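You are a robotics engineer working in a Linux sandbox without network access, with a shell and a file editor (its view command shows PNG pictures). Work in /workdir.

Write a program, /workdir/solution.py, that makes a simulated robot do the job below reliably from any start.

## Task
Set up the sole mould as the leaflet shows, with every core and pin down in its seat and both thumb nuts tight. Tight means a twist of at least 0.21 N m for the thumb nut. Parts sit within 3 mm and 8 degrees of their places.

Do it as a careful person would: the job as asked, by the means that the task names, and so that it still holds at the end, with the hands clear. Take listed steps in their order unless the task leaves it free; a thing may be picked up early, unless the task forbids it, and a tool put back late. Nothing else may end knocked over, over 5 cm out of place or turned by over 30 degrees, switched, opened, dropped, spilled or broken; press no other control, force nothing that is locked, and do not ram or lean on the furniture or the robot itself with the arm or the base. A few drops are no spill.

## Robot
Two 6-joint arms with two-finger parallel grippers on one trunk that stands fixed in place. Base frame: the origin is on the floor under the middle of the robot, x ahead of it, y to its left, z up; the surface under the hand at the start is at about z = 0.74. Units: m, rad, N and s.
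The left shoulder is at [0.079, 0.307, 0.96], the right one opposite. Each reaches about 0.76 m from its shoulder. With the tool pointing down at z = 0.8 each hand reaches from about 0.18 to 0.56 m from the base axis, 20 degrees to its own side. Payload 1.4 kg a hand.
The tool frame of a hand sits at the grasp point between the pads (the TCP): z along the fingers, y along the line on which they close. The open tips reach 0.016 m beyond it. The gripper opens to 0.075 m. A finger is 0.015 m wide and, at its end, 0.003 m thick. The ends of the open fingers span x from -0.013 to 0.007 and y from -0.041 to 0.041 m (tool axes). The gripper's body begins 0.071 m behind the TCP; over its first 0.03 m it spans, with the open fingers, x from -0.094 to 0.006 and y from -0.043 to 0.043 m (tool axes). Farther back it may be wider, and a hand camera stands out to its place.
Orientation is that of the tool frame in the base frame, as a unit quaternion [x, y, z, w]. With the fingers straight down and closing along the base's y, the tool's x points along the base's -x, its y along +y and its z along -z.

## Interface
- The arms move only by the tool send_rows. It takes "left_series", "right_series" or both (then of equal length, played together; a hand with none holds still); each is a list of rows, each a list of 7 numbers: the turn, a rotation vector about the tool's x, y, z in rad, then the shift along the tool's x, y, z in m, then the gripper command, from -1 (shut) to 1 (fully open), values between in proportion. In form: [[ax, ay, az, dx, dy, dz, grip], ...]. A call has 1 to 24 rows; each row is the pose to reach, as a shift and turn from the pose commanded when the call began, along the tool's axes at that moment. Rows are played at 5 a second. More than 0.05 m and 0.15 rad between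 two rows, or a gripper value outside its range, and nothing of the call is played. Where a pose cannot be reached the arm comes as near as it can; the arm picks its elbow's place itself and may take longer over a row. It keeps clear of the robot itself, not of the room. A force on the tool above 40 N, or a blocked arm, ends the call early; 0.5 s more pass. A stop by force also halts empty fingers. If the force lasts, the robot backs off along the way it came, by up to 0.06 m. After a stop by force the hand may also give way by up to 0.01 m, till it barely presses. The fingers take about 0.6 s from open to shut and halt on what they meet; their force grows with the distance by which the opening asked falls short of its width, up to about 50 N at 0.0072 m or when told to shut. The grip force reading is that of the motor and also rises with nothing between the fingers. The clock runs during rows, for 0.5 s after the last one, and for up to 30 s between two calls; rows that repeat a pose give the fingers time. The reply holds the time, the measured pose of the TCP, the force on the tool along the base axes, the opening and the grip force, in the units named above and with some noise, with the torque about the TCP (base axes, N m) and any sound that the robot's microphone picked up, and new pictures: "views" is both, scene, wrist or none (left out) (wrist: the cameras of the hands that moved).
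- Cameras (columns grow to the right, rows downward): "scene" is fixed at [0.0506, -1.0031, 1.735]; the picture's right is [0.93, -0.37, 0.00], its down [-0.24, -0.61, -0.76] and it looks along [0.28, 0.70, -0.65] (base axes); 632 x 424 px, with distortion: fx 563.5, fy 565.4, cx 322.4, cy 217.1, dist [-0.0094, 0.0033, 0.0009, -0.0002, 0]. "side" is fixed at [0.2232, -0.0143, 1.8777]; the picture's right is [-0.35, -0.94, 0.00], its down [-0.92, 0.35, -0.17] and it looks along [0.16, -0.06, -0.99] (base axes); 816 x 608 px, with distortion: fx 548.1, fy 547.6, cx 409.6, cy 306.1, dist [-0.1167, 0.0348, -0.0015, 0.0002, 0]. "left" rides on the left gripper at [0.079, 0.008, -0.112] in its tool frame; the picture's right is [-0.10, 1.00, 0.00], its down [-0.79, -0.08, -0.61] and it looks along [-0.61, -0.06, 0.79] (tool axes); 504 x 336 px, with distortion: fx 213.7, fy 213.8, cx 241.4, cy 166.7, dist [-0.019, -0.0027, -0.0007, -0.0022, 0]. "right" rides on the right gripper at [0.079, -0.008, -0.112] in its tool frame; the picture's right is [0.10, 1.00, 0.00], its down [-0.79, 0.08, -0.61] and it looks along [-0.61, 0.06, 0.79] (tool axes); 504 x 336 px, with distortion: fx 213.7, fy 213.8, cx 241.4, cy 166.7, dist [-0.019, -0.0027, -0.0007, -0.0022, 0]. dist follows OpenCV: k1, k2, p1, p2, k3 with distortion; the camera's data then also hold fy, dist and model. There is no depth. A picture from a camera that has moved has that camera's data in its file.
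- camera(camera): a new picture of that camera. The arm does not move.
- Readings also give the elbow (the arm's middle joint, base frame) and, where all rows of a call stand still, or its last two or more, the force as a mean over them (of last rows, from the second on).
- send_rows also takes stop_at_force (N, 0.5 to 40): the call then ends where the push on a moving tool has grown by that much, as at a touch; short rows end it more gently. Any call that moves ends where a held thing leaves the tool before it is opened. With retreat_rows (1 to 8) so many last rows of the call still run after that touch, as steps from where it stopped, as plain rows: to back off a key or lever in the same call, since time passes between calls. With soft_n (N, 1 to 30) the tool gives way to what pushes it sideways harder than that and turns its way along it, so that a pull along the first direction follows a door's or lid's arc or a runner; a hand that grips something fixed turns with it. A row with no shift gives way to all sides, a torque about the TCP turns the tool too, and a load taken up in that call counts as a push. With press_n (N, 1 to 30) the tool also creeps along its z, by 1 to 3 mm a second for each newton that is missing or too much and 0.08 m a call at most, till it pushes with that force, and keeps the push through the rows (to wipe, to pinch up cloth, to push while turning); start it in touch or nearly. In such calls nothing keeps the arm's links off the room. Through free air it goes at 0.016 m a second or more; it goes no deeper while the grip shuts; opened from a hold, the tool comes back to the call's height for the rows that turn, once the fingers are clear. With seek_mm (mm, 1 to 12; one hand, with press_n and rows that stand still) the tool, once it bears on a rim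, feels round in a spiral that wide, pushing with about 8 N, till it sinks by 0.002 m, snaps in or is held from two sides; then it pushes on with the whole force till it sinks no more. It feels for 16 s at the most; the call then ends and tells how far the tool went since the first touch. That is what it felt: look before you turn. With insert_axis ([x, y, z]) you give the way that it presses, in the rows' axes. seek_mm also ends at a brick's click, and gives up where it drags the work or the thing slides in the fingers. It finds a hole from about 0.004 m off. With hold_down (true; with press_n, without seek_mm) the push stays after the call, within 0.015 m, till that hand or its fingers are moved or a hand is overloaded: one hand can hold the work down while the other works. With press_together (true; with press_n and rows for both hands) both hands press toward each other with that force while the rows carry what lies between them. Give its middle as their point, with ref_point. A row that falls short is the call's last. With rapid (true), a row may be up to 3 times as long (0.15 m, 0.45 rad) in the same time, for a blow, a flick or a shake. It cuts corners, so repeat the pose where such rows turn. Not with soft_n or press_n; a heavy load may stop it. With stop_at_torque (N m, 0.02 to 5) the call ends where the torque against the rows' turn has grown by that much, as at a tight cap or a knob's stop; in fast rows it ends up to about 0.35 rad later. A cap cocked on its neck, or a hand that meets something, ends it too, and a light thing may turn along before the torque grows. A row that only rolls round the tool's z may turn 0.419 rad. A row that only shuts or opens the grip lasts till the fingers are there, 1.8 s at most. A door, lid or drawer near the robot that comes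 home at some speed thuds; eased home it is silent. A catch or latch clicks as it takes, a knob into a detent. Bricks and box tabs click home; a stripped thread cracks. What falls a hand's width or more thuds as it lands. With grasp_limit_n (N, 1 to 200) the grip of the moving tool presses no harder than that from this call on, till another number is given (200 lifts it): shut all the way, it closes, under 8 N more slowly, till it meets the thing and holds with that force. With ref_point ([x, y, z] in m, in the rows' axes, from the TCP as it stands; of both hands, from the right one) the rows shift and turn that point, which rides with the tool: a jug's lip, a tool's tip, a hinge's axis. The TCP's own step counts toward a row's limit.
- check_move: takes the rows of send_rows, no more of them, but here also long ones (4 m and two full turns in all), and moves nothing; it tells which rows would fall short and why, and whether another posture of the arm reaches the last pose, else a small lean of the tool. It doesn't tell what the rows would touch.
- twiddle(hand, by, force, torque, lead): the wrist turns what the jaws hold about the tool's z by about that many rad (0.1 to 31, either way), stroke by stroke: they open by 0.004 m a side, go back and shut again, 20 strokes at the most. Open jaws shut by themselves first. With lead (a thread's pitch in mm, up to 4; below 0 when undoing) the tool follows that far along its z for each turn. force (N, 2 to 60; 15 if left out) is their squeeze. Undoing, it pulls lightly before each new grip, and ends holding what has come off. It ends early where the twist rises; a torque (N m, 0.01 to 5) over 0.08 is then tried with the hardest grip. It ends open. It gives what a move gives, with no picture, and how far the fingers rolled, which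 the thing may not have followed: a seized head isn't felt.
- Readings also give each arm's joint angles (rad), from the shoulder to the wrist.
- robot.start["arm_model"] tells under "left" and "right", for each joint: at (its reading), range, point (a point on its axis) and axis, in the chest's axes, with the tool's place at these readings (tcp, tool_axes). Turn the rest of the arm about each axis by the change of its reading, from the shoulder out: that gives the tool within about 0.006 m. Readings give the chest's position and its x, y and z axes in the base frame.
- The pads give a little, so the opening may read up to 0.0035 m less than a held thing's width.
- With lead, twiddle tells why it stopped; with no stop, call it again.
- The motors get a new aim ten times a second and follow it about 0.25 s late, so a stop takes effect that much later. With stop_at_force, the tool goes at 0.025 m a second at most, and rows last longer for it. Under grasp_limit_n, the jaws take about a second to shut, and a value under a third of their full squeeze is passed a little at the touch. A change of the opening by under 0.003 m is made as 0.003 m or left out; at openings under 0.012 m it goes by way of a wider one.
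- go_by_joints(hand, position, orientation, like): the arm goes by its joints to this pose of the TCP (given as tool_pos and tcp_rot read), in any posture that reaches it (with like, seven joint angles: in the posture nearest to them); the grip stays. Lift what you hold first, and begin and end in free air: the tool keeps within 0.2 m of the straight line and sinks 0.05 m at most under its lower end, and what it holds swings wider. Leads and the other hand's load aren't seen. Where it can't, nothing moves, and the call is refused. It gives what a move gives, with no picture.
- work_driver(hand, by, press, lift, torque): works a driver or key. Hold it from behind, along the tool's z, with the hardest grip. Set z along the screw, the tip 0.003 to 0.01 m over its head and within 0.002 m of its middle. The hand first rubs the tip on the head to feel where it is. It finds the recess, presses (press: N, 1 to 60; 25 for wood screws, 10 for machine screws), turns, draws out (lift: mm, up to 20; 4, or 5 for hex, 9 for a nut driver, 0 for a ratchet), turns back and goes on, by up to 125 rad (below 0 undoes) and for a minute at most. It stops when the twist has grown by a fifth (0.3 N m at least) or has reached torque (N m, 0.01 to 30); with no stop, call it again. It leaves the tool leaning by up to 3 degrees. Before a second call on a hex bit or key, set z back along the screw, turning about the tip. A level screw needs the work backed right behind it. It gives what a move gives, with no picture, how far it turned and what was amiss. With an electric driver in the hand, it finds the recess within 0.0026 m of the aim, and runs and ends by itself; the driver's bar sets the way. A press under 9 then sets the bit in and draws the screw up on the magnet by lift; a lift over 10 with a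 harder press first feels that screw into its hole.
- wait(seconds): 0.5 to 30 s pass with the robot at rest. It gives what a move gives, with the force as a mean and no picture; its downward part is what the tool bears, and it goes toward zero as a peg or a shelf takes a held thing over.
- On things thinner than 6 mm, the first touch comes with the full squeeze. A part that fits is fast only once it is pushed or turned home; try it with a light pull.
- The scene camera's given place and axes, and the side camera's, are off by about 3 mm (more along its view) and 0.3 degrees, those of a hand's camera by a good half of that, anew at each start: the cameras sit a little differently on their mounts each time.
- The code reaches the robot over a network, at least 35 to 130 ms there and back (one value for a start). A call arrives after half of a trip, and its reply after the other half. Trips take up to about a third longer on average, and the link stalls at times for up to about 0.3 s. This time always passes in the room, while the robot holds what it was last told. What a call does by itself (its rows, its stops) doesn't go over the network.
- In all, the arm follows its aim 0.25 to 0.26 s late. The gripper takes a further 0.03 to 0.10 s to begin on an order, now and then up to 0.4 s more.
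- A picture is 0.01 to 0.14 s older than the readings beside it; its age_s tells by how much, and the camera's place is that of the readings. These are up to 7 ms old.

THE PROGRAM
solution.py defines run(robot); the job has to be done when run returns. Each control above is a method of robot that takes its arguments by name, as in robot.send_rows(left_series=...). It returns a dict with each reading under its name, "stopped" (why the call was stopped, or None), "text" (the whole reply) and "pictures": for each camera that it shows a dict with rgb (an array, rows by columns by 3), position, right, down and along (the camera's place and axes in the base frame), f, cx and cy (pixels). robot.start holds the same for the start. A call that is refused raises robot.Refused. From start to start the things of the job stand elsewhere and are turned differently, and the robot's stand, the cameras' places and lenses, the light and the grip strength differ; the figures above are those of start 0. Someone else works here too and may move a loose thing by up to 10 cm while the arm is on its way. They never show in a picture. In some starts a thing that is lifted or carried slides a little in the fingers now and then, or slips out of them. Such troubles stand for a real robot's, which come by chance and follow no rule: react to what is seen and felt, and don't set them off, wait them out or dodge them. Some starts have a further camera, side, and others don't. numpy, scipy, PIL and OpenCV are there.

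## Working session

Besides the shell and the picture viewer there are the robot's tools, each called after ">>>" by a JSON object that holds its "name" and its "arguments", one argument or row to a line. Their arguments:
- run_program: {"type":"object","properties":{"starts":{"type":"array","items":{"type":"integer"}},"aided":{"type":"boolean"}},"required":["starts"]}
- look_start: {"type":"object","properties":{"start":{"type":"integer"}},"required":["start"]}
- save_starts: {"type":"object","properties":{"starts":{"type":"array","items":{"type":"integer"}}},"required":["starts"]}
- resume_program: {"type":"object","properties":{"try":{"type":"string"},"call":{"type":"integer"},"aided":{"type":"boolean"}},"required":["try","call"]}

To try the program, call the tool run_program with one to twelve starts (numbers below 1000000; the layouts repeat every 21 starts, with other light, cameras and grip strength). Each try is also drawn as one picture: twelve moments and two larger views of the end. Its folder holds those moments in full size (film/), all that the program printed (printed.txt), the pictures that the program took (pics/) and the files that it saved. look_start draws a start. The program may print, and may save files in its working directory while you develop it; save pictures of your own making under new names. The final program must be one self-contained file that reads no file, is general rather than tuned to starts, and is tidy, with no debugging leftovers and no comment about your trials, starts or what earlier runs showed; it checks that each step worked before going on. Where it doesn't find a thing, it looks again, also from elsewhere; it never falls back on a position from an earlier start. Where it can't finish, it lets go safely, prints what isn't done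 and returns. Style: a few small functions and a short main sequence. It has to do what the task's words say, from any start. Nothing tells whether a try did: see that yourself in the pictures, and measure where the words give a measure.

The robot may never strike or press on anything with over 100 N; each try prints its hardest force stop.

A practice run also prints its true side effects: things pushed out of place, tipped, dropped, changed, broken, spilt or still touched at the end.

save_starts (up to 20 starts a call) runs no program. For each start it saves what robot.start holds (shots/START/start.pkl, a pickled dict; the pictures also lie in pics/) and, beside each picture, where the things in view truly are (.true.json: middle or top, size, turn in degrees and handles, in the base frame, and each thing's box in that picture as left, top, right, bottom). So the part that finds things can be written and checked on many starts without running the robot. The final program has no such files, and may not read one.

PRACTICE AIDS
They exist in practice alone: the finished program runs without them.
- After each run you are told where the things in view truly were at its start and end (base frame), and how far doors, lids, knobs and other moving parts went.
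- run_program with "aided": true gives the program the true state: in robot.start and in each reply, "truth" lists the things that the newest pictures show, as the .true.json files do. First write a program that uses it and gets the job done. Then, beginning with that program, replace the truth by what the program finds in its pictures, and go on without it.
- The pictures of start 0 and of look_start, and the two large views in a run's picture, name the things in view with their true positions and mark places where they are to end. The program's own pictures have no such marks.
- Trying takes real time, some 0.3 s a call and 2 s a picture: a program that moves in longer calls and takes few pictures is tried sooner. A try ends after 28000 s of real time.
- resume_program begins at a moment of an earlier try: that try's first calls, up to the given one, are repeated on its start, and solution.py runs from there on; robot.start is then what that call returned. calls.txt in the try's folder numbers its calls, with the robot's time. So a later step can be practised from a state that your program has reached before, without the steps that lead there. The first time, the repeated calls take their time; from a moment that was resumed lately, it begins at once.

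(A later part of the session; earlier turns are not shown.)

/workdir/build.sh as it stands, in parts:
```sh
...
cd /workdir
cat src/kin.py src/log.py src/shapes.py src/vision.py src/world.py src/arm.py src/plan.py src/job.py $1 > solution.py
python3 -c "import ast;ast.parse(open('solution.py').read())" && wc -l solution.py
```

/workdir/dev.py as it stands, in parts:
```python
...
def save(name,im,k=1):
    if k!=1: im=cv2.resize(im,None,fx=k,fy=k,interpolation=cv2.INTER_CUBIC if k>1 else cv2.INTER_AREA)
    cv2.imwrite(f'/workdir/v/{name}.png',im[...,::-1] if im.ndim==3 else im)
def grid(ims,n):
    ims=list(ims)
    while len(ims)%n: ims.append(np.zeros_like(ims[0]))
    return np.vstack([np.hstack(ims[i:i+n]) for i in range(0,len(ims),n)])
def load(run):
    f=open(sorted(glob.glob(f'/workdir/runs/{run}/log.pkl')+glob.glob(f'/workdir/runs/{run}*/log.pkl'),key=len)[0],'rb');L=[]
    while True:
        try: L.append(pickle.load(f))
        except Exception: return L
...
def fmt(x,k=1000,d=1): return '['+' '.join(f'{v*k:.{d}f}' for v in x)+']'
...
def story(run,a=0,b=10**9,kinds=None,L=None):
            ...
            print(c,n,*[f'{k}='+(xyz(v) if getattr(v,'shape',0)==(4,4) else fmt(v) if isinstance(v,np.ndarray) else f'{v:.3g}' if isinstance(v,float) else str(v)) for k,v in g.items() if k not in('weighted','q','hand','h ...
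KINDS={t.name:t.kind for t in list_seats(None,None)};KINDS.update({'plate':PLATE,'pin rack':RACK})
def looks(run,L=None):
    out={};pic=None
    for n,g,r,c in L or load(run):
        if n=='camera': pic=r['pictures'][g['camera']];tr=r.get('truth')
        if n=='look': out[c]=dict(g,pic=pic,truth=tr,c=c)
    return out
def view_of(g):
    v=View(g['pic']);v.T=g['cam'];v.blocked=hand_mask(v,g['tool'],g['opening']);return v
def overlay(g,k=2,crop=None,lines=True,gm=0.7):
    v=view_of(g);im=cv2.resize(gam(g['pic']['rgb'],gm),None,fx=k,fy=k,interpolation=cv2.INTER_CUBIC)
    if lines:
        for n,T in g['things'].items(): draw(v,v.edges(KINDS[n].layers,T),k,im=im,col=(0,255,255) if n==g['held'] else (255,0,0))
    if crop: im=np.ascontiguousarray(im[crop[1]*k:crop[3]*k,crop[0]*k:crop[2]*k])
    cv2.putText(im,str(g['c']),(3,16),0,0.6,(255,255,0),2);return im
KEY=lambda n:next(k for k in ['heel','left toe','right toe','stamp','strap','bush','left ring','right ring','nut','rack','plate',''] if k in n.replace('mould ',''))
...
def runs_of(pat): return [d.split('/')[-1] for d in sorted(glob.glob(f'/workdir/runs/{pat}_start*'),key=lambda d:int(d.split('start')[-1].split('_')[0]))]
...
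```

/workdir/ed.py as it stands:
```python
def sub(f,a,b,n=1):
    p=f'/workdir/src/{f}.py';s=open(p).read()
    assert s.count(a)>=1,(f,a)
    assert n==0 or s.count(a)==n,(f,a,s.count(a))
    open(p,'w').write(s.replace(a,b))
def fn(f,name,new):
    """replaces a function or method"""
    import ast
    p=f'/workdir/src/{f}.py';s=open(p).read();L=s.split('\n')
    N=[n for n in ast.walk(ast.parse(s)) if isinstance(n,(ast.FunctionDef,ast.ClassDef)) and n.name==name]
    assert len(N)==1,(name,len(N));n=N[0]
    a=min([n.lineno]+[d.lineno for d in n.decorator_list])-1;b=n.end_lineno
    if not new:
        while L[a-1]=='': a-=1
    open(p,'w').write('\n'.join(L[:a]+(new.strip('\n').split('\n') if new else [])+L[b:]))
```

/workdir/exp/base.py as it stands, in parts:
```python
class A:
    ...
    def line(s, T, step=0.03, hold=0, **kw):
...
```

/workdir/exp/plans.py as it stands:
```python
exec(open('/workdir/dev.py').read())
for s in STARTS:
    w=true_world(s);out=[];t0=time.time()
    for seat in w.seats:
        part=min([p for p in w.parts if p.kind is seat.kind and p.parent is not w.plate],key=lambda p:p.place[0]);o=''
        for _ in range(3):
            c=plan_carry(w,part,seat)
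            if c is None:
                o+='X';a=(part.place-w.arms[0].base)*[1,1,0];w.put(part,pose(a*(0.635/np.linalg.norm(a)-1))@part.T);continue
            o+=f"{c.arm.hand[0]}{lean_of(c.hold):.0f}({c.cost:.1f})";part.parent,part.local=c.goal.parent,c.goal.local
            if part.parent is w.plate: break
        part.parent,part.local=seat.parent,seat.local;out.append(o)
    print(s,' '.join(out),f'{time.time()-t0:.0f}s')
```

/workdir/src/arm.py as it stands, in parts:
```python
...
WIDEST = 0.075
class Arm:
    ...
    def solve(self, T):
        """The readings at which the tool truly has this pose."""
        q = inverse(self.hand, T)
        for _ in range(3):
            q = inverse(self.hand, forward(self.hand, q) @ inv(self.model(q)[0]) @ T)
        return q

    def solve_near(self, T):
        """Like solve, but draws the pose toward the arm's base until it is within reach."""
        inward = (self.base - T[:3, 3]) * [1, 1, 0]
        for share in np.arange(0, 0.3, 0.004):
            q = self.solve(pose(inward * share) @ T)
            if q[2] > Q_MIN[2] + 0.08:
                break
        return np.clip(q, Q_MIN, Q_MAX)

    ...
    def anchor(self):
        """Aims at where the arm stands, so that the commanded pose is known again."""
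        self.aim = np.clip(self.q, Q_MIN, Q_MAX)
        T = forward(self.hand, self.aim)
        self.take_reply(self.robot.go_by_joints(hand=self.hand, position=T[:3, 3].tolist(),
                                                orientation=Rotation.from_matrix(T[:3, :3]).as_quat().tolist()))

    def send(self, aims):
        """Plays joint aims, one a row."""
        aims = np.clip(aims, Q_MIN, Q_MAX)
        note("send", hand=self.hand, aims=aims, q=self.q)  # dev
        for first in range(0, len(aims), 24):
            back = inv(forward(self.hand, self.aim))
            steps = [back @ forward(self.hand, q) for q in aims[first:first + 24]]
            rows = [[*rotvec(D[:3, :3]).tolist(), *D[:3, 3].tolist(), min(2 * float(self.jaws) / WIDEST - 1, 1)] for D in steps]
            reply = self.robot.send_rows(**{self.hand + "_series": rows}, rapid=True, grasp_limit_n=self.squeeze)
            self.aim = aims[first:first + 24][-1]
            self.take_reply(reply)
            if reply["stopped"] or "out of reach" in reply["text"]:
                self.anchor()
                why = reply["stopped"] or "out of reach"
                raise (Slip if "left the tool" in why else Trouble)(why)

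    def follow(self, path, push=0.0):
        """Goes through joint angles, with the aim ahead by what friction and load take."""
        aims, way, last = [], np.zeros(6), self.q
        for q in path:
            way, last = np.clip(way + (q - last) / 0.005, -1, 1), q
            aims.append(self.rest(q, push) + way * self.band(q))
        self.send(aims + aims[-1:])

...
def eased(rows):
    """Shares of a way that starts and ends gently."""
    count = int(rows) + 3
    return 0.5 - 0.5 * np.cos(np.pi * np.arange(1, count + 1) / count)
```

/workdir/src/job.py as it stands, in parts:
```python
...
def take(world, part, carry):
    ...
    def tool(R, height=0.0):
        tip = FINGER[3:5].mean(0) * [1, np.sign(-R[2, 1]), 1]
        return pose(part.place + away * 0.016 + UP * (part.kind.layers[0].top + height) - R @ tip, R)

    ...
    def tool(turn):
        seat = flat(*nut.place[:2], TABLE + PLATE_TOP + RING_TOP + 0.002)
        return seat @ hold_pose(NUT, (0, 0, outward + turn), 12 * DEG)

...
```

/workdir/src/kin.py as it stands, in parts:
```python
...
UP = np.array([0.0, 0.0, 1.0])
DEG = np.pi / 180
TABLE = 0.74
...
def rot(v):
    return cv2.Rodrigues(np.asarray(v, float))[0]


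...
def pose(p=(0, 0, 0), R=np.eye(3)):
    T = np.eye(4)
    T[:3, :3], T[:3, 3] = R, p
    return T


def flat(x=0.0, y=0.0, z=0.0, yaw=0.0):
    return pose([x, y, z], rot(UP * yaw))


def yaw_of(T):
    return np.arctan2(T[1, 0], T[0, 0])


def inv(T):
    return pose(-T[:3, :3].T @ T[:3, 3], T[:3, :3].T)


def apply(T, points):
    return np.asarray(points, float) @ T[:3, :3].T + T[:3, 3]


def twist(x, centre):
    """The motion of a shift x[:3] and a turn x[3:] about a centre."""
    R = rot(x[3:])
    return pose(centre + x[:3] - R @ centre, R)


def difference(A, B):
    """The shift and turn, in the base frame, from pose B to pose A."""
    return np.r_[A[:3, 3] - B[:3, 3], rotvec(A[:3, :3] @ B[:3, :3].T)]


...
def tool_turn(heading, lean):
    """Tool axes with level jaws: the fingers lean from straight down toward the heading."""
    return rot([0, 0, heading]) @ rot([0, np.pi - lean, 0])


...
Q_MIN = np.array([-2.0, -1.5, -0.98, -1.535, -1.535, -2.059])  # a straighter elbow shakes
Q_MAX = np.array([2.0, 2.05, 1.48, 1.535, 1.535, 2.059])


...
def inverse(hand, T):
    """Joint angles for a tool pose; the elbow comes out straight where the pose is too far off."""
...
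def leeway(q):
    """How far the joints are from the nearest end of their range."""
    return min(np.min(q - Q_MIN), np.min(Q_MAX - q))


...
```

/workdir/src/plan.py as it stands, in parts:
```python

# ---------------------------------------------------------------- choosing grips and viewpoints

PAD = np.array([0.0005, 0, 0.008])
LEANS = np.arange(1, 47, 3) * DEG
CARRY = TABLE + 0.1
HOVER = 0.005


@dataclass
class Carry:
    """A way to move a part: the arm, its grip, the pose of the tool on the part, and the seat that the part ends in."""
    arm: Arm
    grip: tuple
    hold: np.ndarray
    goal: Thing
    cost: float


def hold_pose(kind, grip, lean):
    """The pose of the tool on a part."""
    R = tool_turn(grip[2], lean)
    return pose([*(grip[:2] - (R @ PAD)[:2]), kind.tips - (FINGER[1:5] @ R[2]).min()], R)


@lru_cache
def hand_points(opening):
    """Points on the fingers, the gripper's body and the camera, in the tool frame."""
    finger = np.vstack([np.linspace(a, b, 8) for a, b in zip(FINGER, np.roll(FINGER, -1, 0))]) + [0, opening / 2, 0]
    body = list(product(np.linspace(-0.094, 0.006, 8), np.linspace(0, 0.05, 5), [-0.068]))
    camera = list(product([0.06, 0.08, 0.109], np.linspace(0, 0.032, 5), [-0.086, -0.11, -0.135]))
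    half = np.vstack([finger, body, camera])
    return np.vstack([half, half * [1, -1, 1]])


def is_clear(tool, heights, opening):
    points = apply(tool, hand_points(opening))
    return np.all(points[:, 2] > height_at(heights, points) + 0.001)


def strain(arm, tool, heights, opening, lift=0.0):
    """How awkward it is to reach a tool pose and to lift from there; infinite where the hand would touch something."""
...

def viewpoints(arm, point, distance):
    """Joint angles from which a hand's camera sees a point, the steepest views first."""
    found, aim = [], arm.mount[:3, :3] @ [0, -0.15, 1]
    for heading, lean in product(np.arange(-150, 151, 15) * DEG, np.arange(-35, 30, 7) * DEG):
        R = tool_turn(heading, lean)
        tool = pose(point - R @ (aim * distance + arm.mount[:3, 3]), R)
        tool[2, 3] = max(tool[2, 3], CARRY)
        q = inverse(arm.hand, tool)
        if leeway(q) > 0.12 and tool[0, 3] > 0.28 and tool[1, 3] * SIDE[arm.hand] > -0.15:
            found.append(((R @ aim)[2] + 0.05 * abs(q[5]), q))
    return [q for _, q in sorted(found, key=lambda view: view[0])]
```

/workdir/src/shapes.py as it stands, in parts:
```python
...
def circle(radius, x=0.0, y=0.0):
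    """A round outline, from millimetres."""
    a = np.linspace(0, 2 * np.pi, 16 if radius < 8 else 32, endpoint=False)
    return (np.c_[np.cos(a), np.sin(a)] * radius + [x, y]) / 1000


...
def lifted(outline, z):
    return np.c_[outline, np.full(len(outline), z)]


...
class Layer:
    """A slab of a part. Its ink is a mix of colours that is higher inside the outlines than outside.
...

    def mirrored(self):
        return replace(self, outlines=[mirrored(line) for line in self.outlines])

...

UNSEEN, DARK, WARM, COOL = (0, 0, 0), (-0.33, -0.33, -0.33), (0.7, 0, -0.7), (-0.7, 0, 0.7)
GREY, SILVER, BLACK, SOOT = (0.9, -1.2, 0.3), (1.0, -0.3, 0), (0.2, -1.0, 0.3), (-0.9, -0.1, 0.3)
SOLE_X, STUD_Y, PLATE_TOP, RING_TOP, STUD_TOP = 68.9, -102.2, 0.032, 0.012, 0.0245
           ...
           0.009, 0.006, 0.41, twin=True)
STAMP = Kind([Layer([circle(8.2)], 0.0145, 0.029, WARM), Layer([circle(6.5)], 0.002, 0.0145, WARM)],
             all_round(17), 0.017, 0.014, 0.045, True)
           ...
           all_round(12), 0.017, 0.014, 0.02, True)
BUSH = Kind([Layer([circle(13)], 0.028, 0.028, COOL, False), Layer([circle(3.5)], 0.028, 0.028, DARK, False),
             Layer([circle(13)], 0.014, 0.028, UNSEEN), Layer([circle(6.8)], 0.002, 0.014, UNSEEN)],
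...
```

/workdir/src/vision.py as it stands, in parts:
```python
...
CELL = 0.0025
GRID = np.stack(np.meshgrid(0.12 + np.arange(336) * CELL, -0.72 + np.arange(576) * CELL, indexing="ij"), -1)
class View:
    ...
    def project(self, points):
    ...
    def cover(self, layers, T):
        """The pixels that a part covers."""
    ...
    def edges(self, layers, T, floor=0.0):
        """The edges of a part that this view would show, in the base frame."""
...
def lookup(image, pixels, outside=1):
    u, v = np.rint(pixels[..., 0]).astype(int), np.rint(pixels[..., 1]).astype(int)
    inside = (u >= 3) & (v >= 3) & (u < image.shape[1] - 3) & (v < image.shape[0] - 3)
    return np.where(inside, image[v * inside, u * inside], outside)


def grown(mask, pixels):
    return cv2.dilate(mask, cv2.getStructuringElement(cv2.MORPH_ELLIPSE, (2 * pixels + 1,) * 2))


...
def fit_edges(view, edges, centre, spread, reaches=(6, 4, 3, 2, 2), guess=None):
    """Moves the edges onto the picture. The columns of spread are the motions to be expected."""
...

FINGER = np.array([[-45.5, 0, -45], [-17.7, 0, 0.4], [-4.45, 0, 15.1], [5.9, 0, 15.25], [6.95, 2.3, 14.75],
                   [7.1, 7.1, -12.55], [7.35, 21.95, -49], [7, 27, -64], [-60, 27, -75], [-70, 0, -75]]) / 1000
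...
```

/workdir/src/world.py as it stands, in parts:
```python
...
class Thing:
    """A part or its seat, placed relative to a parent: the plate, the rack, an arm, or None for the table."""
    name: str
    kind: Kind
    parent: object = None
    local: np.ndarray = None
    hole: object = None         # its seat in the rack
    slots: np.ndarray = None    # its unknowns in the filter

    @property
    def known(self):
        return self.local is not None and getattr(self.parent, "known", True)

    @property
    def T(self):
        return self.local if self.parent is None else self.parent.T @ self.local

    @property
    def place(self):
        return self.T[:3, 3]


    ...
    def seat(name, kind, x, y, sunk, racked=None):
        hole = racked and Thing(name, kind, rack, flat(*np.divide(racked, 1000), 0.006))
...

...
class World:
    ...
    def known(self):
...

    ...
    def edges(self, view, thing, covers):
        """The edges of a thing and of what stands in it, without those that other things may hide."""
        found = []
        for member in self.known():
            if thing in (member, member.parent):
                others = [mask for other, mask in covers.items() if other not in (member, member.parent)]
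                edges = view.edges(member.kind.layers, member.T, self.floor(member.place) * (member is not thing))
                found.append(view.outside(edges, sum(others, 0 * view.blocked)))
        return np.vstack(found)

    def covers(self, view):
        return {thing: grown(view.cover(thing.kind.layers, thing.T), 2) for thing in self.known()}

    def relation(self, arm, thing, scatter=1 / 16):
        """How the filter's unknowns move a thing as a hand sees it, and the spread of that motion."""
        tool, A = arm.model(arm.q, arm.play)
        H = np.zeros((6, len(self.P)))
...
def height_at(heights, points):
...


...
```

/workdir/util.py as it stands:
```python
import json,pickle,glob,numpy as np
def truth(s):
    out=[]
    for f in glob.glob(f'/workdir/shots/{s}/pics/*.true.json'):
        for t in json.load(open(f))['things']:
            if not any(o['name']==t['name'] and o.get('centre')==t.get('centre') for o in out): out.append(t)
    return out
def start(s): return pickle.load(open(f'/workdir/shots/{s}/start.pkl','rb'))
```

```bash
cd /workdir; python3 - <<'E'
exec(open('/workdir/dev.py').read())
L=load('011_start12')
print([(c,round(float(np.abs(g['weighted']).max()),1)) for n,g,r,c in L if n=='trim' and c>440 and np.abs(g['weighted']).max()>2.5])
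story(0,826,846,'trim stroke state learn miss twist',L)
E
```

```text
[(704, 3.5), (706, 3.1), (708, 3.6), (710, 4.5), (718, 4.0), (720, 3.8), (722, 4.4), (724, 5.8), (732, 4.2), (734, 3.2), (736, 2.9), (738, 3.0), (746, 4.2), (748, 2.8), (750, 3.0), (752, 3.3), (760, 3.9), (762, 3.4), (764, 3.3), (766, 3.8), (774, 4.0), (776, 2.8), (780, 2.8), (788, 3.9), (790, 3.2), (792, 3.6), (794, 5.6), (802, 4.0), (804, 2.7), (808, 4.2), (816, 4.0), (818, 2.8), (820, 4.2), (822, 4.0), (830, 4.1), (832, 2.9), (834, 2.6), (836, 3.4), (844, 4.0), (850, 3.0), (858, 4.2), (860, 3.4), (862, 2.9), (864, 5.7), (872, 4.1), (874, 2.9), (876, 2.9), (878, 3.9), (886, 4.2), (888, 3.8), (890, 3.9), (892, 5.4), (900, 3.9), (902, 3.6), (904, 4.1), (906, 5.4), (914, 16.4), (916, 14.3), (918, 13.8), (920, 13.7), (928, 3.8), (930, 3.6), (932, 2.7), (934, 3.1), (942, 4.0), (944, 2.9), (946, 3.9), (948, 5.0), (956, 16.6), (958, 11.2), (960, 3.5), (962, 4.4), (970, 3.8), (972, 3.6), (974, 3.6), (976, 4.9), (984, 4.0), (986, 3.7), (988, 4.6), (990, 6.2), (998, 4.0), (1000, 3.7), (1002, 4.0), (1004, 6.2)]
826 state r [485.9 -125.3 813.4] q [402 851 -310 1064 220 -1632] lag [0 -0 1 1 0 -2] 27.4
827 state r [478.6 -113.0 811.7] q [380 827 -256 1009 -151 1725] lag [-8 30 18 -14 -44 34] 27.4
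827 stroke torque=0.201 opening=0.0274
828 state r [484.0 -124.9 806.1] q [369 841 -265 1010 -173 1730] lag [11 -14 9 -2 22 -5] 46.4
829 state r [491.1 -126.2 804.1] q [405 845 -260 988 218 -1654] lag [18 8 15 15 25 -10] 46.4
830 learn plate sur 2 sh 0.72 len 1733 [0.0 -0.5 -0.3 -0.4 -3.5 -1.2]
830 trim error=[-10.2 6.4 1.8 12.3 11.7 8.1]
831 state r [486.7 -126.7 807.0] q [405 841 -270 1021 222 -1656] lag [21 -34 11 18 28 -3] 46.4
832 learn plate sur 2 sh 0.74 len 1636 [-0.3 0.0 -0.2 -0.3 -1.8 -0.3]
832 trim error=[-6.0 7.3 -0.7 17.3 -9.8 7.0]
833 state r [486.1 -128.4 809.2] q [401 843 -277 1036 223 -1663] lag [9 -1 8 -10 5 4] 46.4
834 learn plate sur 41 sh 0.74 len 1614 [2.6 -3.4 0.6 -1.1 -6.0 -6.8]
834 trim error=[-3.6 6.5 -2.8 17.2 -22.1 -2.3]
835 state r [486.6 -128.2 801.7] q [395 866 -291 1038 221 -1681] lag [10 -20 15 -3 4 10] 46.4
836 learn plate sur 4 sh 0.73 len 1532 [-0.2 -0.6 -0.1 -0.6 -2.8 -2.5]
836 trim error=[-5.9 8.6 4.1 21.2 -30.7 -15.5]
837 state r [487.0 -124.5 801.9] q [401 861 -283 1025 225 -1691] lag [18 -57 49 -28 21 -12] 46.4
838 state r [487.2 -128.5 801.9] q [395 863 -284 1033 216 -1695] lag [7 -3 2 -8 9 4] 27.0
839 state r [486.8 -127.7 801.9] q [394 866 -289 1033 216 -1660] lag [0 -2 4 0 0 33] 27.0
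839 twist turned=0.0355 lag=[0.3 -6.9 0.3 -0.6 0.3 33.5]
840 state r [487.1 -127.7 802.2] q [394 866 -290 1032 217 -1655] lag [0 -0 1 0 -1 -4] 27.6
841 state r [476.9 -109.4 801.0] q [384 847 -248 986 -138 1718] lag [-15 10 11 8 -58 42] 27.6
841 stroke torque=0.276 opening=0.0276
842 state r [480.0 -118.8 805.3] q [375 846 -267 1014 -146 1722] lag [10 0 19 -28 9 -4] 45.5
843 state r [491.0 -126.4 804.3] q [403 843 -258 987 219 -1652] lag [19 9 13 16 23 -12] 45.5
844 learn plate sur 3 sh 0.75 len 1670 [-0.3 -0.8 -0.4 1.9 -0.8 -0.1]
844 trim error=[-10.0 6.4 1.6 13.0 12.5 11.5]
845 state r [485.9 -125.4 806.7] q [405 846 -272 1021 222 -1653] lag [4 -6 18 -21 4 -3] 45.5
846 learn plate sur 29 sh 0.76 len 1612 [2.3 -2.7 0.1 1.2 -3.3 -7.1]
846 trim error=[-3.8 4.8 -0.6 18.6 -14.8 5.0]
```

```bash
cd /workdir; python3 - <<'E'
exec(open('/workdir/dev.py').read())
from collections import defaultdict
R=defaultdict(list)
for run in runs_of('011'):
    for n,g,r,c in load(run):
        if n=='inhand': ih=g
        if n=='pushed' and -g['error'][2]<0.002 and np.linalg.norm(g['error'][:2])<0.003:
            R[KEY(g['thing']).split()[-1]].append(f"{ih['near']:.2f}/{np.linalg.norm(g['error'][3:5])*1000:.0f}")
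for k in ('heel','toe','ring','nut'): print(k,*R[k])
E
```

```text
heel 0.96/21 0.99/14 0.79/25 0.98/20 0.94/15 0.83/27 0.77/6 0.93/18 0.79/13 0.90/12 0.74/16 0.94/20 0.92/19 0.94/15 0.81/27 0.95/8 0.96/28 0.90/20 0.94/18 0.97/24 0.77/9 0.91/18 0.72/16
toe 0.74/7 0.73/34 0.89/19 0.80/15 0.78/21 0.80/17 0.86/11 0.74/5 0.87/8 0.75/25 0.83/4 0.77/18 0.87/12 0.74/7 0.85/17 0.77/7 0.80/6 0.75/11 0.83/13 0.81/16 0.80/9 0.80/5
ring 0.85/16 0.19/131 0.80/3 0.96/3 0.82/4 0.92/1 0.86/1 0.94/1 0.85/2 0.92/1 0.84/2 0.89/3 0.73/105 0.95/2 0.83/3 0.96/3 0.82/3 0.91/2 0.83/2 0.96/3 0.85/2 0.96/1
nut 0.82/13 0.72/14 0.80/14 0.68/10 0.79/4 0.68/7 0.85/9 0.64/33 0.83/13 0.67/9 0.69/12 0.61/18 0.73/8 0.73/11 0.73/10 0.79/5 0.63/15 0.91/3 0.79/17
```

```bash
cd /workdir; cp -r src old/src4; python3 - <<'E'
from ed import *
# ---- kinematics, arm
sub('kin','Q_MAX = np.array([2.0, 2.05, 1.48, 1.535, 1.535, 2.059])','''Q_MAX = np.array([2.0, 2.05, 1.48, 1.535, 1.535, 2.059])
Q_STRETCHED = Q_MIN - 0.27 * np.eye(6)[2]''')
fn('arm','solve_near','''
    def solve_near(self, T, least=Q_MIN):
        """Like solve, but draws the pose toward the arm's base until it is within reach."""
        inward = (self.base - T[:3, 3]) * [1, 1, 0]
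        for share in np.arange(0, 0.3, 0.002):
            q = self.solve(pose(inward * share) @ T)
            if q[2] > least[2] + 0.05:
                break
        return np.clip(q, least, Q_MAX)
''')
sub('arm','aims = np.clip(aims, Q_MIN, Q_MAX)','aims = np.clip(aims, Q_STRETCHED, Q_MAX)')
sub('arm','''                self.anchor()
                why''','''                for arm in self.world.arms:
                    arm.anchor()
                why''')
fn('arm','glide','''
    def glide(self, T, step=0.012, push=0.0, least=Q_MIN):
        """Takes the tool to a pose along a straight line."""
        start = self.T
        motion = difference(T, start)
        rows = max(np.linalg.norm(motion[:3]) / step, np.linalg.norm(motion[3:]) / 0.15)
        self.follow([self.solve_near(twist(motion * share, start[:3, 3]) @ start, least) for share in eased(rows)], push)
''')
# ---- shapes
sub('shapes','''UNSEEN, DARK, WARM, COOL = (0, 0, 0), (-0.33, -0.33, -0.33), (0.7, 0, -0.7), (-0.7, 0, 0.7)''','''UNSEEN, DARK, WARM, STEEL = (0, 0, 0), (-0.33, -0.33, -0.33), (0.7, 0, -0.7), (0, -0.2, 1.0)''')
sub('shapes','0.028, 0.028, COOL, False','0.028, 0.028, STEEL, False')
sub('shapes','''    def mirrored(self):
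        grips =''','''    @property
    def rim(self):
        return lifted(self.layers[0].outlines[0], self.layers[0].top)

    def mirrored(self):
        grips =''')
# ---- vision
fn('vision','outside','''
    def outside(self, edges, cover):
        """The edges that aren't hidden; the cover tells for each pixel up to which height they are."""
        return edges[lookup(cover, self.project(edges[:, :3]), 0) < edges[:, 2]]
''')
sub('vision','''FINGER = np.array(''','''def settle(view, kind, T, floor, shifts=()):
    """The pose near T at which a part shows best, and how well. It may be higher or lower by about one of the shifts."""
    spread, found = np.diag([0.0006, 0.0006, 0.0015, 0.012, 0.012, 0.01]), []
    for shift in (0, *shifts):
        start = pose(UP * shift) @ T
        fit = fit_edges(view, view.edges(kind.layers, start, floor), start[:3, 3], spread, (3, 2, 2))
        found.append((twist(fit.motion, start[:3, 3]) @ start, fit.share - 0.2 * (shift != 0)))
    return max(found, key=lambda match: match[1])


FINGER = np.array(''')
# ---- world
sub('world','found.append(view.outside(edges, sum(others, 0 * view.blocked)))','found.append(view.outside(edges, np.max([0 * view.blocked, *others], 0)))')
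fn('world','covers','''
    def covers(self, view):
        """For each thing the pixels that it covers, filled with the height up to which it may hide others."""
        return {thing: grown(view.cover(thing.kind.layers, thing.T), 2) * np.float32(apply(thing.T, thing.kind.rim)[:, 2].max() + 0.0035)
                for thing in self.known()}
''')
E
python3 - <<'E'
exec(open('/workdir/dev.py').read())
from collections import defaultdict
R=defaultdict(list)
for it in pickle.load(open('exp/seated.pkl','rb')):
    g=it['g'];T=g['things'][it['name']];T2,s=settle(view_of(g),KINDS[it['name']],T,TABLE+PLATE_TOP+0.002,(0.004,0.008,0.012))
    R[KEY(it['name']).split()[-1]].append((s,(apply(T2,KINDS[it['name']].rim)-apply(T,KINDS[it['name']].rim))[:,2].max()*1000))
for k,v in R.items(): v=np.array(v);print('seated',k,np.sort(v[:,0])[:4],np.sort(v[:,1])[-4:])
R=defaultdict(list)
for it in pickle.load(open('exp/inhand.pkl','rb')):
    if it['k']!=2: continue
    g=it['g'];T=g['tool']@it['local'];T2,s=settle(view_of(g),KINDS[it['name']],T,0,(-0.003,-0.006,-0.009))
    R[KEY(it['name']).split()[-1]].append((s,(T2-T)[2,3]*1000))
for k,v in R.items(): v=np.array(v);print('held',k,np.sort(v[:,0])[:4],np.sort(v[:,1])[:5])
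# simulated slides: pretend the grasp was higher
R=defaultdict(list)
for it in pickle.load(open('exp/inhand.pkl','rb')):
    if it['k']!=2 or abs(it['d'][2])>0.002: continue
    g=it['g'];T=g['tool']@it['local'];d=np.random.uniform(0.003,0.007);T2,s=settle(view_of(g),KINDS[it['name']],pose(UP*d)@T,0,(-0.003,-0.006,-0.009))
    R[KEY(it['name']).split()[-1]].append((s,np.linalg.norm((T2-T)[:3,3])*1000))
for k,v in R.items(): v=np.array(v);print('slid',k,len(v),np.sort(v[:,0])[:6],np.sort(v[:,1])[-8:])
E
```

```text
seated heel [0.8087 0.8152 0.8331 0.8439] [-0.0088  0.0268  0.1829  0.2186]
seated toe [0.7539 0.7708 0.7724 0.783 ] [0.1432 0.1744 0.1841 0.2297]
seated stamp [0.8674 0.9017 0.9184 0.9197] [0.7082 0.8325 0.848  0.9173]
seated strap [0.5111 0.5862 0.6212 0.6247] [0.5373 0.6041 0.6481 1.8751]
seated bush [0.9163 0.9184 0.9213 0.9237] [0.3715 0.4027 0.4212 0.4734]
seated ring [0.0953 0.4983 0.8956 0.9004] [ 0.115   0.139   0.162  12.8115]
seated nut [0.1241 0.1762 0.6998 0.7053] [0.6043 0.6168 0.6197 0.9013]
held heel [0.8539 0.8628 0.8674 0.8799] [-4.9579 -4.898  -3.0304 -0.6528 -0.3849]
held toe [0.8091 0.822  0.8224 0.8298] [-1.8082 -0.3272 -0.0869 -0.0821 -0.0675]
held stamp [0.2776 0.332  0.3472 0.3548] [-0.569  -0.3774 -0.3692 -0.2997 -0.2448]
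held strap [0.7372 0.7881 0.7903 0.7938] [-1.6768 -0.5319 -0.275  -0.2115 -0.1063]
held bush [0.5729 0.7113 0.7156 0.7275] [0.1109 0.1123 0.2032 0.2517 0.2727]
held ring [0.6153 0.6538 0.6653 0.6878] [-3.247  -0.3752 -0.2286 -0.1995 -0.1964]
held nut [0.1623 0.3964 0.5778 0.5901] [-0.3043 -0.2237 -0.1371 -0.1295 -0.0084]
slid heel 20 [0.7063 0.7128 0.7496 0.759  0.7609 0.7632] [0.4494 0.4591 0.5275 0.5495 0.7268 0.7807 0.8125 0.8732]
slid toe 22 [0.619  0.624  0.6347 0.6442 0.6457 0.6458] [0.3486 0.351  0.3673 0.4212 0.4476 0.4613 0.8764 1.8149]
slid stamp 24 [0.1553 0.1661 0.1898 0.2271 0.2439 0.2528] [0.5572 0.5866 0.6283 0.8574 4.8624 5.1926 6.7556 7.2512]
slid strap 48 [0.5608 0.5913 0.5924 0.5994 0.6076 0.6085] [0.4917 0.5179 0.5657 0.843  1.3822 1.4456 1.7565 4.1494]
slid bush 11 [0.3637 0.5268 0.5332 0.5479 0.5638 0.5692] [0.3728 0.3995 0.5241 0.545  0.6213 0.631  0.6562 0.7447]
slid ring 22 [0.4578 0.4667 0.489  0.4951 0.4971 0.507 ] [0.2255 0.2261 0.2656 0.2789 0.3078 0.321  0.381  0.4961]
slid nut 17 [0.3793 0.3875 0.4093 0.504  0.5121 0.5257] [0.3044 0.3106 0.3208 0.3422 0.3549 0.3769 0.5175 0.5735]
```

```bash
cd /workdir; python3 - <<'E'
exec(open('/workdir/dev.py').read())
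held=pickle.load(open('exp/inhand.pkl','rb'));ims=[]
for k in (1,2,3):
    G=[it for it in held if 'stamp' in it['name'] and it['k']==k]
    for it in G[:16]:
        g=it['g'];v=view_of(g);u=v.project(apply(g['things'][it['name']],[0,0,0.017])).astype(int)
        ims.append(overlay(g,3,(u[0]-28,u[1]-28,u[0]+28,u[1]+28),lines=len(ims)%8==0,gm=0.8))
save('a',grid(ims,8))
E
```

```text
(no output)
```

View /workdir/v/a.png

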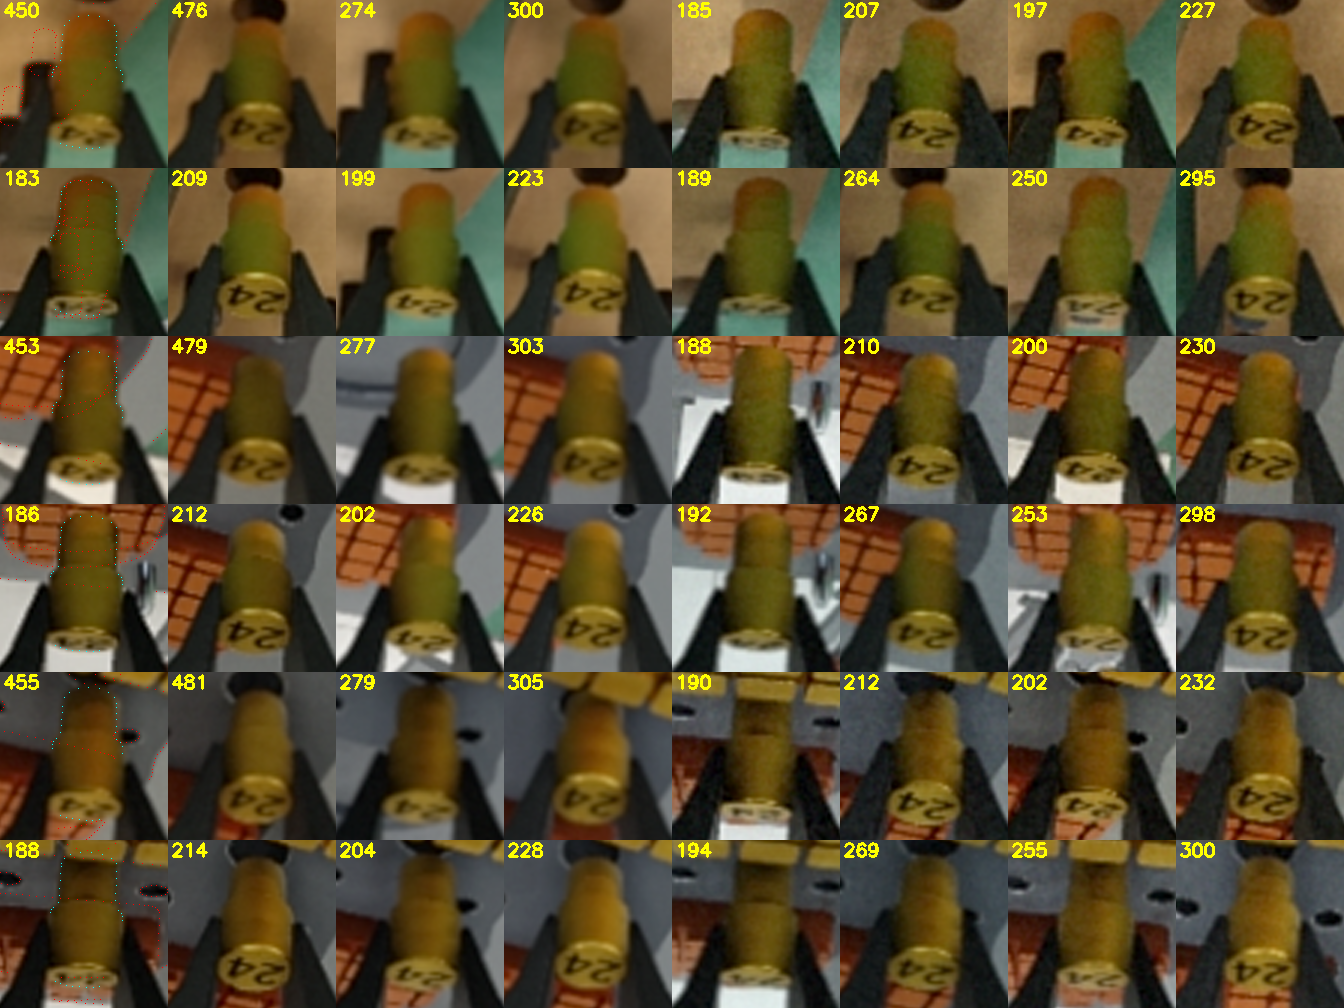

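```bash
cd /workdir; python3 - <<'E'
exec(open('/workdir/dev.py').read())
held=pickle.load(open('exp/inhand.pkl','rb'))
sets={'seated':[(it['g'],it['name']) for it in pickle.load(open('exp/seated.pkl','rb')) if 'stamp' in it['name']],'rack':[]}
for k,nm in ((1,'lifted'),(2,'carried'),(3,'hover')): sets[nm]=[(it['g'],it['name']) for it in held if 'stamp' in it['name'] and it['k']==k]
for run in runs_of('011'):
    L=load(run);LK=looks(run,L)
    for c0,nm in [(c,g['thing']) for n,g,r,c in L if n=='plan' and 'stamp' in g['thing']][:2]:
        g=LK[min(c for c in LK if c>c0)]
        if 'pin rack' in g['seen']: sets['rack'].append((g,nm))
for ink in [WARM,(0.1,0.7,-0.9),(0,0.9,-0.9),(-0.2,1.1,-1.0),(-0.3,1.2,-0.9),(-0.3,1.2,-1.2)]:
    kind=replace(STAMP,layers=[replace(l,ink=ink) for l in STAMP.layers]);print(ink,end=' ')
    for k,G in sets.items():
        s=[settle(view_of(g),kind,g['things'][nm],{'seated':0.774,'rack':0.762}.get(k,0))[1] for g,nm in G]
        print(k,fmt(np.percentile(s,[0,50,100]),1,2),end=' ')
    e=[settle(view_of(g),kind,pose(UP*0.0045)@g['things'][nm],0,(-0.003,-0.006,-0.009))[0][2,3]-g['things'][nm][2,3] for g,nm in sets['carried']]
    print(fmt(np.sort(np.abs(e))[-4:]))
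E
```

```text
(0.7, 0, -0.7) seated [0.87 0.94 0.99] rack [0.68 0.83 0.92] lifted [0.38 0.52 0.80] carried [0.28 0.58 0.83] hover [0.46 0.72 0.94] [4.0 4.9 5.4 6.1]
(0.1, 0.7, -0.9) seated [0.87 0.95 0.99] rack [0.81 0.87 0.97] lifted [0.53 0.74 0.95] carried [0.40 0.66 0.94] hover [0.48 0.79 0.95] [0.4 0.4 1.0 4.9]
(0, 0.9, -0.9) seated [0.84 0.93 0.97] rack [0.75 0.80 0.92] lifted [0.37 0.58 0.72] carried [0.38 0.67 0.87] hover [0.57 0.82 0.93] [2.3 4.1 4.2 5.1]
(-0.2, 1.1, -1.0) seated [0.86 0.94 0.99] rack [0.71 0.83 0.95] lifted [0.41 0.71 0.83] carried [0.48 0.78 0.95] hover [0.62 0.83 0.95] [0.3 0.3 0.4 0.4]
(-0.3, 1.2, -0.9) seated [0.84 0.91 0.96] rack [0.66 0.76 0.88] lifted [0.19 0.45 0.72] carried [0.40 0.72 0.93] hover [0.60 0.81 0.94] [1.2 4.8 4.8 5.0]
(-0.3, 1.2, -1.2) seated [0.81 0.94 0.99] rack [0.73 0.89 0.96] lifted [0.68 0.88 0.95] carried [0.66 0.84 0.98] hover [0.58 0.83 0.94] [0.4 0.4 0.7 4.1]
```

```bash
cd /workdir; python3 - <<'E'
from ed import *
sub('shapes','''UNSEEN, DARK, WARM, STEEL = (0, 0, 0), (-0.33, -0.33, -0.33), (0.7, 0, -0.7), (0, -0.2, 1.0)''','''UNSEEN, DARK, WARM, STEEL, BRASS = (0, 0, 0), (-0.33, -0.33, -0.33), (0.7, 0, -0.7), (0, -0.2, 1.0), (-0.3, 1.2, -1.15)''')
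sub('shapes','0.0145, 0.029, WARM), Layer([circle(6.5)], 0.002, 0.0145, WARM)','0.0145, 0.029, BRASS), Layer([circle(6.5)], 0.002, 0.0145, BRASS)')
s=open('src/plan.py').read()
tail=s[s.index('def viewpoints'):]
open('src/plan.py','w').write('''

# ---------------------------------------------------------------- choosing grips and viewpoints

PAD = np.array([0.0005, 0, 0.008])
LEANS = np.r_[1:40:3, 40:47:1.5] * DEG
TURNS = np.arange(0, 360, 15) * DEG
CARRY = TABLE + 0.1
HOVER = 0.005


@dataclass
class Carry:
    """A way to move a part: the arm, its grip, the pose of the tool on the part, and the seat that the part ends in."""
    cost: float = np.inf
    arm: Arm = None
    grip: tuple = None
    hold: np.ndarray = None
    goal: Thing = None


def grip_frame(kind, grip):
    return flat(*grip[:2], (kind.tips + kind.layers[0].top) / 2, grip[2])


def hold_pose(kind, grip, lean, deep=1.0, up=UP):
    """The pose of the tool on a part, given which of the part's directions points up."""
    frame, R = grip_frame(kind, grip), tool_turn(0, lean)
    x, _, z = up @ frame[:3, :3]
    under = (frame[2, 3] - kind.tips) * deep + (FINGER[1:5] @ R[2]).min()
    return frame @ pose(R=rot([0, np.arctan2(x, z), 0])) @ pose([-R[0] @ PAD, 0, -under], R)


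@lru_cache
def hand_points(opening):
    """Points on the fingers, the gripper's body and the camera, in the tool frame."""
    finger = np.vstack([np.linspace(a, b, 8) for a, b in zip(FINGER, np.roll(FINGER, -1, 0))]) + [0, opening / 2, 0]
    body = list(product(np.linspace(-0.094, 0.006, 8), np.linspace(0, 0.047, 5), [-0.07]))
    camera = list(product([0.06, 0.08, 0.109], np.linspace(0, 0.032, 5), [-0.086, -0.11, -0.135]))
    half = np.vstack([finger, body, camera])
    return np.vstack([half, half * [1, -1, 1]])


def is_clear(tool, heights, opening):
    points = apply(tool, hand_points(opening))
    return np.all(points[:, 2] > height_at(heights, points) + 0.001)


def strain(arm, tool, heights, opening, lift=0.0):
    """How awkward it is to reach a tool pose and to lift from there; infinite where the hand would touch something."""
    if leeway(inverse(arm.hand, pose((arm.base - tool[:3, 3]) * 0.04) @ tool)) < -0.02 or not is_clear(tool, heights, opening):
        return np.inf
    room = leeway(arm.solve(pose(UP * lift) @ tool))
    return 0.05 / (room + 0.02) ** 2 if room > 0.02 else np.inf


def setting_strain(arm, goal, hold, heights, width):
    return strain(arm, goal.T @ hold, heights, width + 0.01, min(goal.kind.depth, 0.02) + HOVER)


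def open_width(grip):
    return min(grip[3] + 0.018, WIDEST)


def turned(seat, turn):
    return replace(seat, local=seat.local @ flat(yaw=turn))


def carries(arm, start, goal, heights, lean, deep):
    """The ways for an arm to take a part from a pose to a seat with the fingers at one lean."""
    kind, takes = goal.kind, []
    for grip in kind.grips:
        hold = hold_pose(kind, grip, lean, deep, start[2, :3])
        cost = strain(arm, start @ hold, heights, open_width(grip)) if abs((start @ hold)[2, 1]) < 0.25 else np.inf
        if cost < 3:
            takes.append((cost / 2 + ((abs(lean) + 0.2) / 0.6) ** 2 + 10 * (1 - deep), grip, hold))
    for rank, (cost, grip, hold) in enumerate(sorted(takes, key=lambda take: take[0])):
        for turn in TURNS if kind.round and rank < 2 else [0]:
            end, dislike = turned(goal, turn), (3 if kind is STAMP else 0.05) * (turn != 0)
            yield Carry(cost + dislike + setting_strain(arm, end, hold, heights, grip[3]), arm, grip, hold, end)


def best_carry(world, start, goal, heights):
    """The least awkward way to take a part from a pose to a seat with one grip, which is shallow only if it has to be."""
    best, leans = Carry(), LEANS if start[2, 2] > 0.7 else np.r_[LEANS, -LEANS]
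    for deep in (1.0, 0.65, 0.3):
        if best.cost > 8:
            ways = [way for arm, lean in product(world.arms, leans) for way in carries(arm, start, goal, heights, lean, deep)]
            best = min([best, *ways], key=lambda way: way.cost)
    return best


def clear_spot(world, heights):
    """A free place on the table in front of the plate, where both arms reach."""
    room = cv2.distanceTransform(np.uint8(heights < TABLE + 0.001), cv2.DIST_L2, 5) * CELL
    wish = [world.plate.place[0] - 0.225, 0]
    cost = np.linalg.norm(GRID - wish, axis=2) - 3 * np.minimum(room, 0.125)
    return GRID[np.unravel_index(np.argmin(cost), cost.shape)]


def stops(world, part, heights, stance, yaws):
    """Seats where a part may be left in a stance, to be taken up with another grip."""
    if part.hole and stance == 0:
        return [turned(part.hole, yaw) for yaw in yaws]
    spot = flat(*clear_spot(world, heights), TABLE, yaw_of(world.plate.T))
    return [Thing(part.name, part.kind, None, spot @ flat(yaw=yaw) @ part.kind.stances[stance]) for yaw in yaws]


def plan_carry(world, part, seat):
    """The next carry that brings a part toward its seat; one that has fallen over is first turned back."""
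    heights, stance = world.heights([part]), stance_of(part.T)
    yaws = [[0] if part.kind.round else TURNS[[0, 2, -2, 4, -4]], TURNS[::3], [0] if part.kind.round else TURNS[::3]]
    goals = stops(world, part, heights, stance - 1, yaws[stance - 1]) if stance else [seat]

    def onward(start):
        return min((best_carry(world, start, goal, heights) for goal in goals), key=lambda way: way.cost)

    best = onward(part.T)
    for stop in stops(world, part, heights, stance, yaws[stance]) if best.cost > 4 + 4 * stance else []:
        first = best_carry(world, part.T, stop, heights)
        cost = 0.3 * first.cost + onward(stop.T).cost + 1 if first.arm else np.inf
        if cost < best.cost:
            best = replace(first, cost=cost)
    return best


'''+tail)
sub('shapes','''    def mirrored(self):
        grips =''','''    @property
    def stances(self):
        """Its poses upright, on its side and on its head."""
        top = self.layers[0].top
        return np.eye(4), pose([0, top / 2, -self.rim[:, 1].min()], rot([np.pi / 2, 0, 0])), pose(UP * top, rot([np.pi, 0, 0]))

    def mirrored(self):
        grips =''')
sub('kin','''def inv(T):''','''def stance_of(T):
    """0 for upright, 1 for lying on its side, 2 for standing on its head."""
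    return int(T[2, 2] < 0.7) + int(T[2, 2] < -0.7)


def inv(T):''')
E
sed -i 's/if c is None:/if not c.arm:/' exp/plans.py; (echo "STARTS=[0,1,2,5,8]"; cat exp/plans.py)|python3 -
```

```text
0 l25(1.5) l1(1.9)r13(0.8) l43(2.9) l1(3.3)r34(2.1) r31(2.3) r19(1.1) r40(2.6) r37(2.2) r28(1.6) r25(1.4) r28(1.7) l28(1.7) r19(1.1) l34(2.0) Xl40(2.6) 9s
1 l25(1.5) l1(1.9)r13(0.8) l42(2.8) l10(3.3)r34(2.1) r31(2.4) r19(1.1) r40(2.6) r37(2.3) r28(1.6) r25(1.4) r25(1.4) l28(1.7) r19(1.1) l28(1.5) Xl40(2.7) 10s
2 l25(1.4) l1(1.9)r13(0.8) l43(2.8) l16(3.4)r34(2.1) r31(2.4) r19(1.1) r40(2.6) r37(2.3) r28(1.6) r25(1.4) r25(1.4) l28(1.7) r19(1.1) l45(3.1) l45(3.4) 9s
5 l25(1.5) l1(1.9)r13(0.8) l43(2.9) l1(3.2)r34(2.1) r31(2.4) r19(1.1) r40(2.7) r37(2.3) r28(1.6) r25(1.4) r25(1.4) l28(1.7) r19(1.1) l40(2.6) Xl40(2.7) 10s
8 l25(1.5) l1(1.9)r13(0.8) l43(2.9) l1(3.3)r34(2.1) r37(2.3) r19(1.1) r40(2.7) r37(2.3) r28(1.6) r25(1.4) r25(1.5) l28(1.7) r19(1.1) l40(2.6) Xl40(2.7) 9s
```

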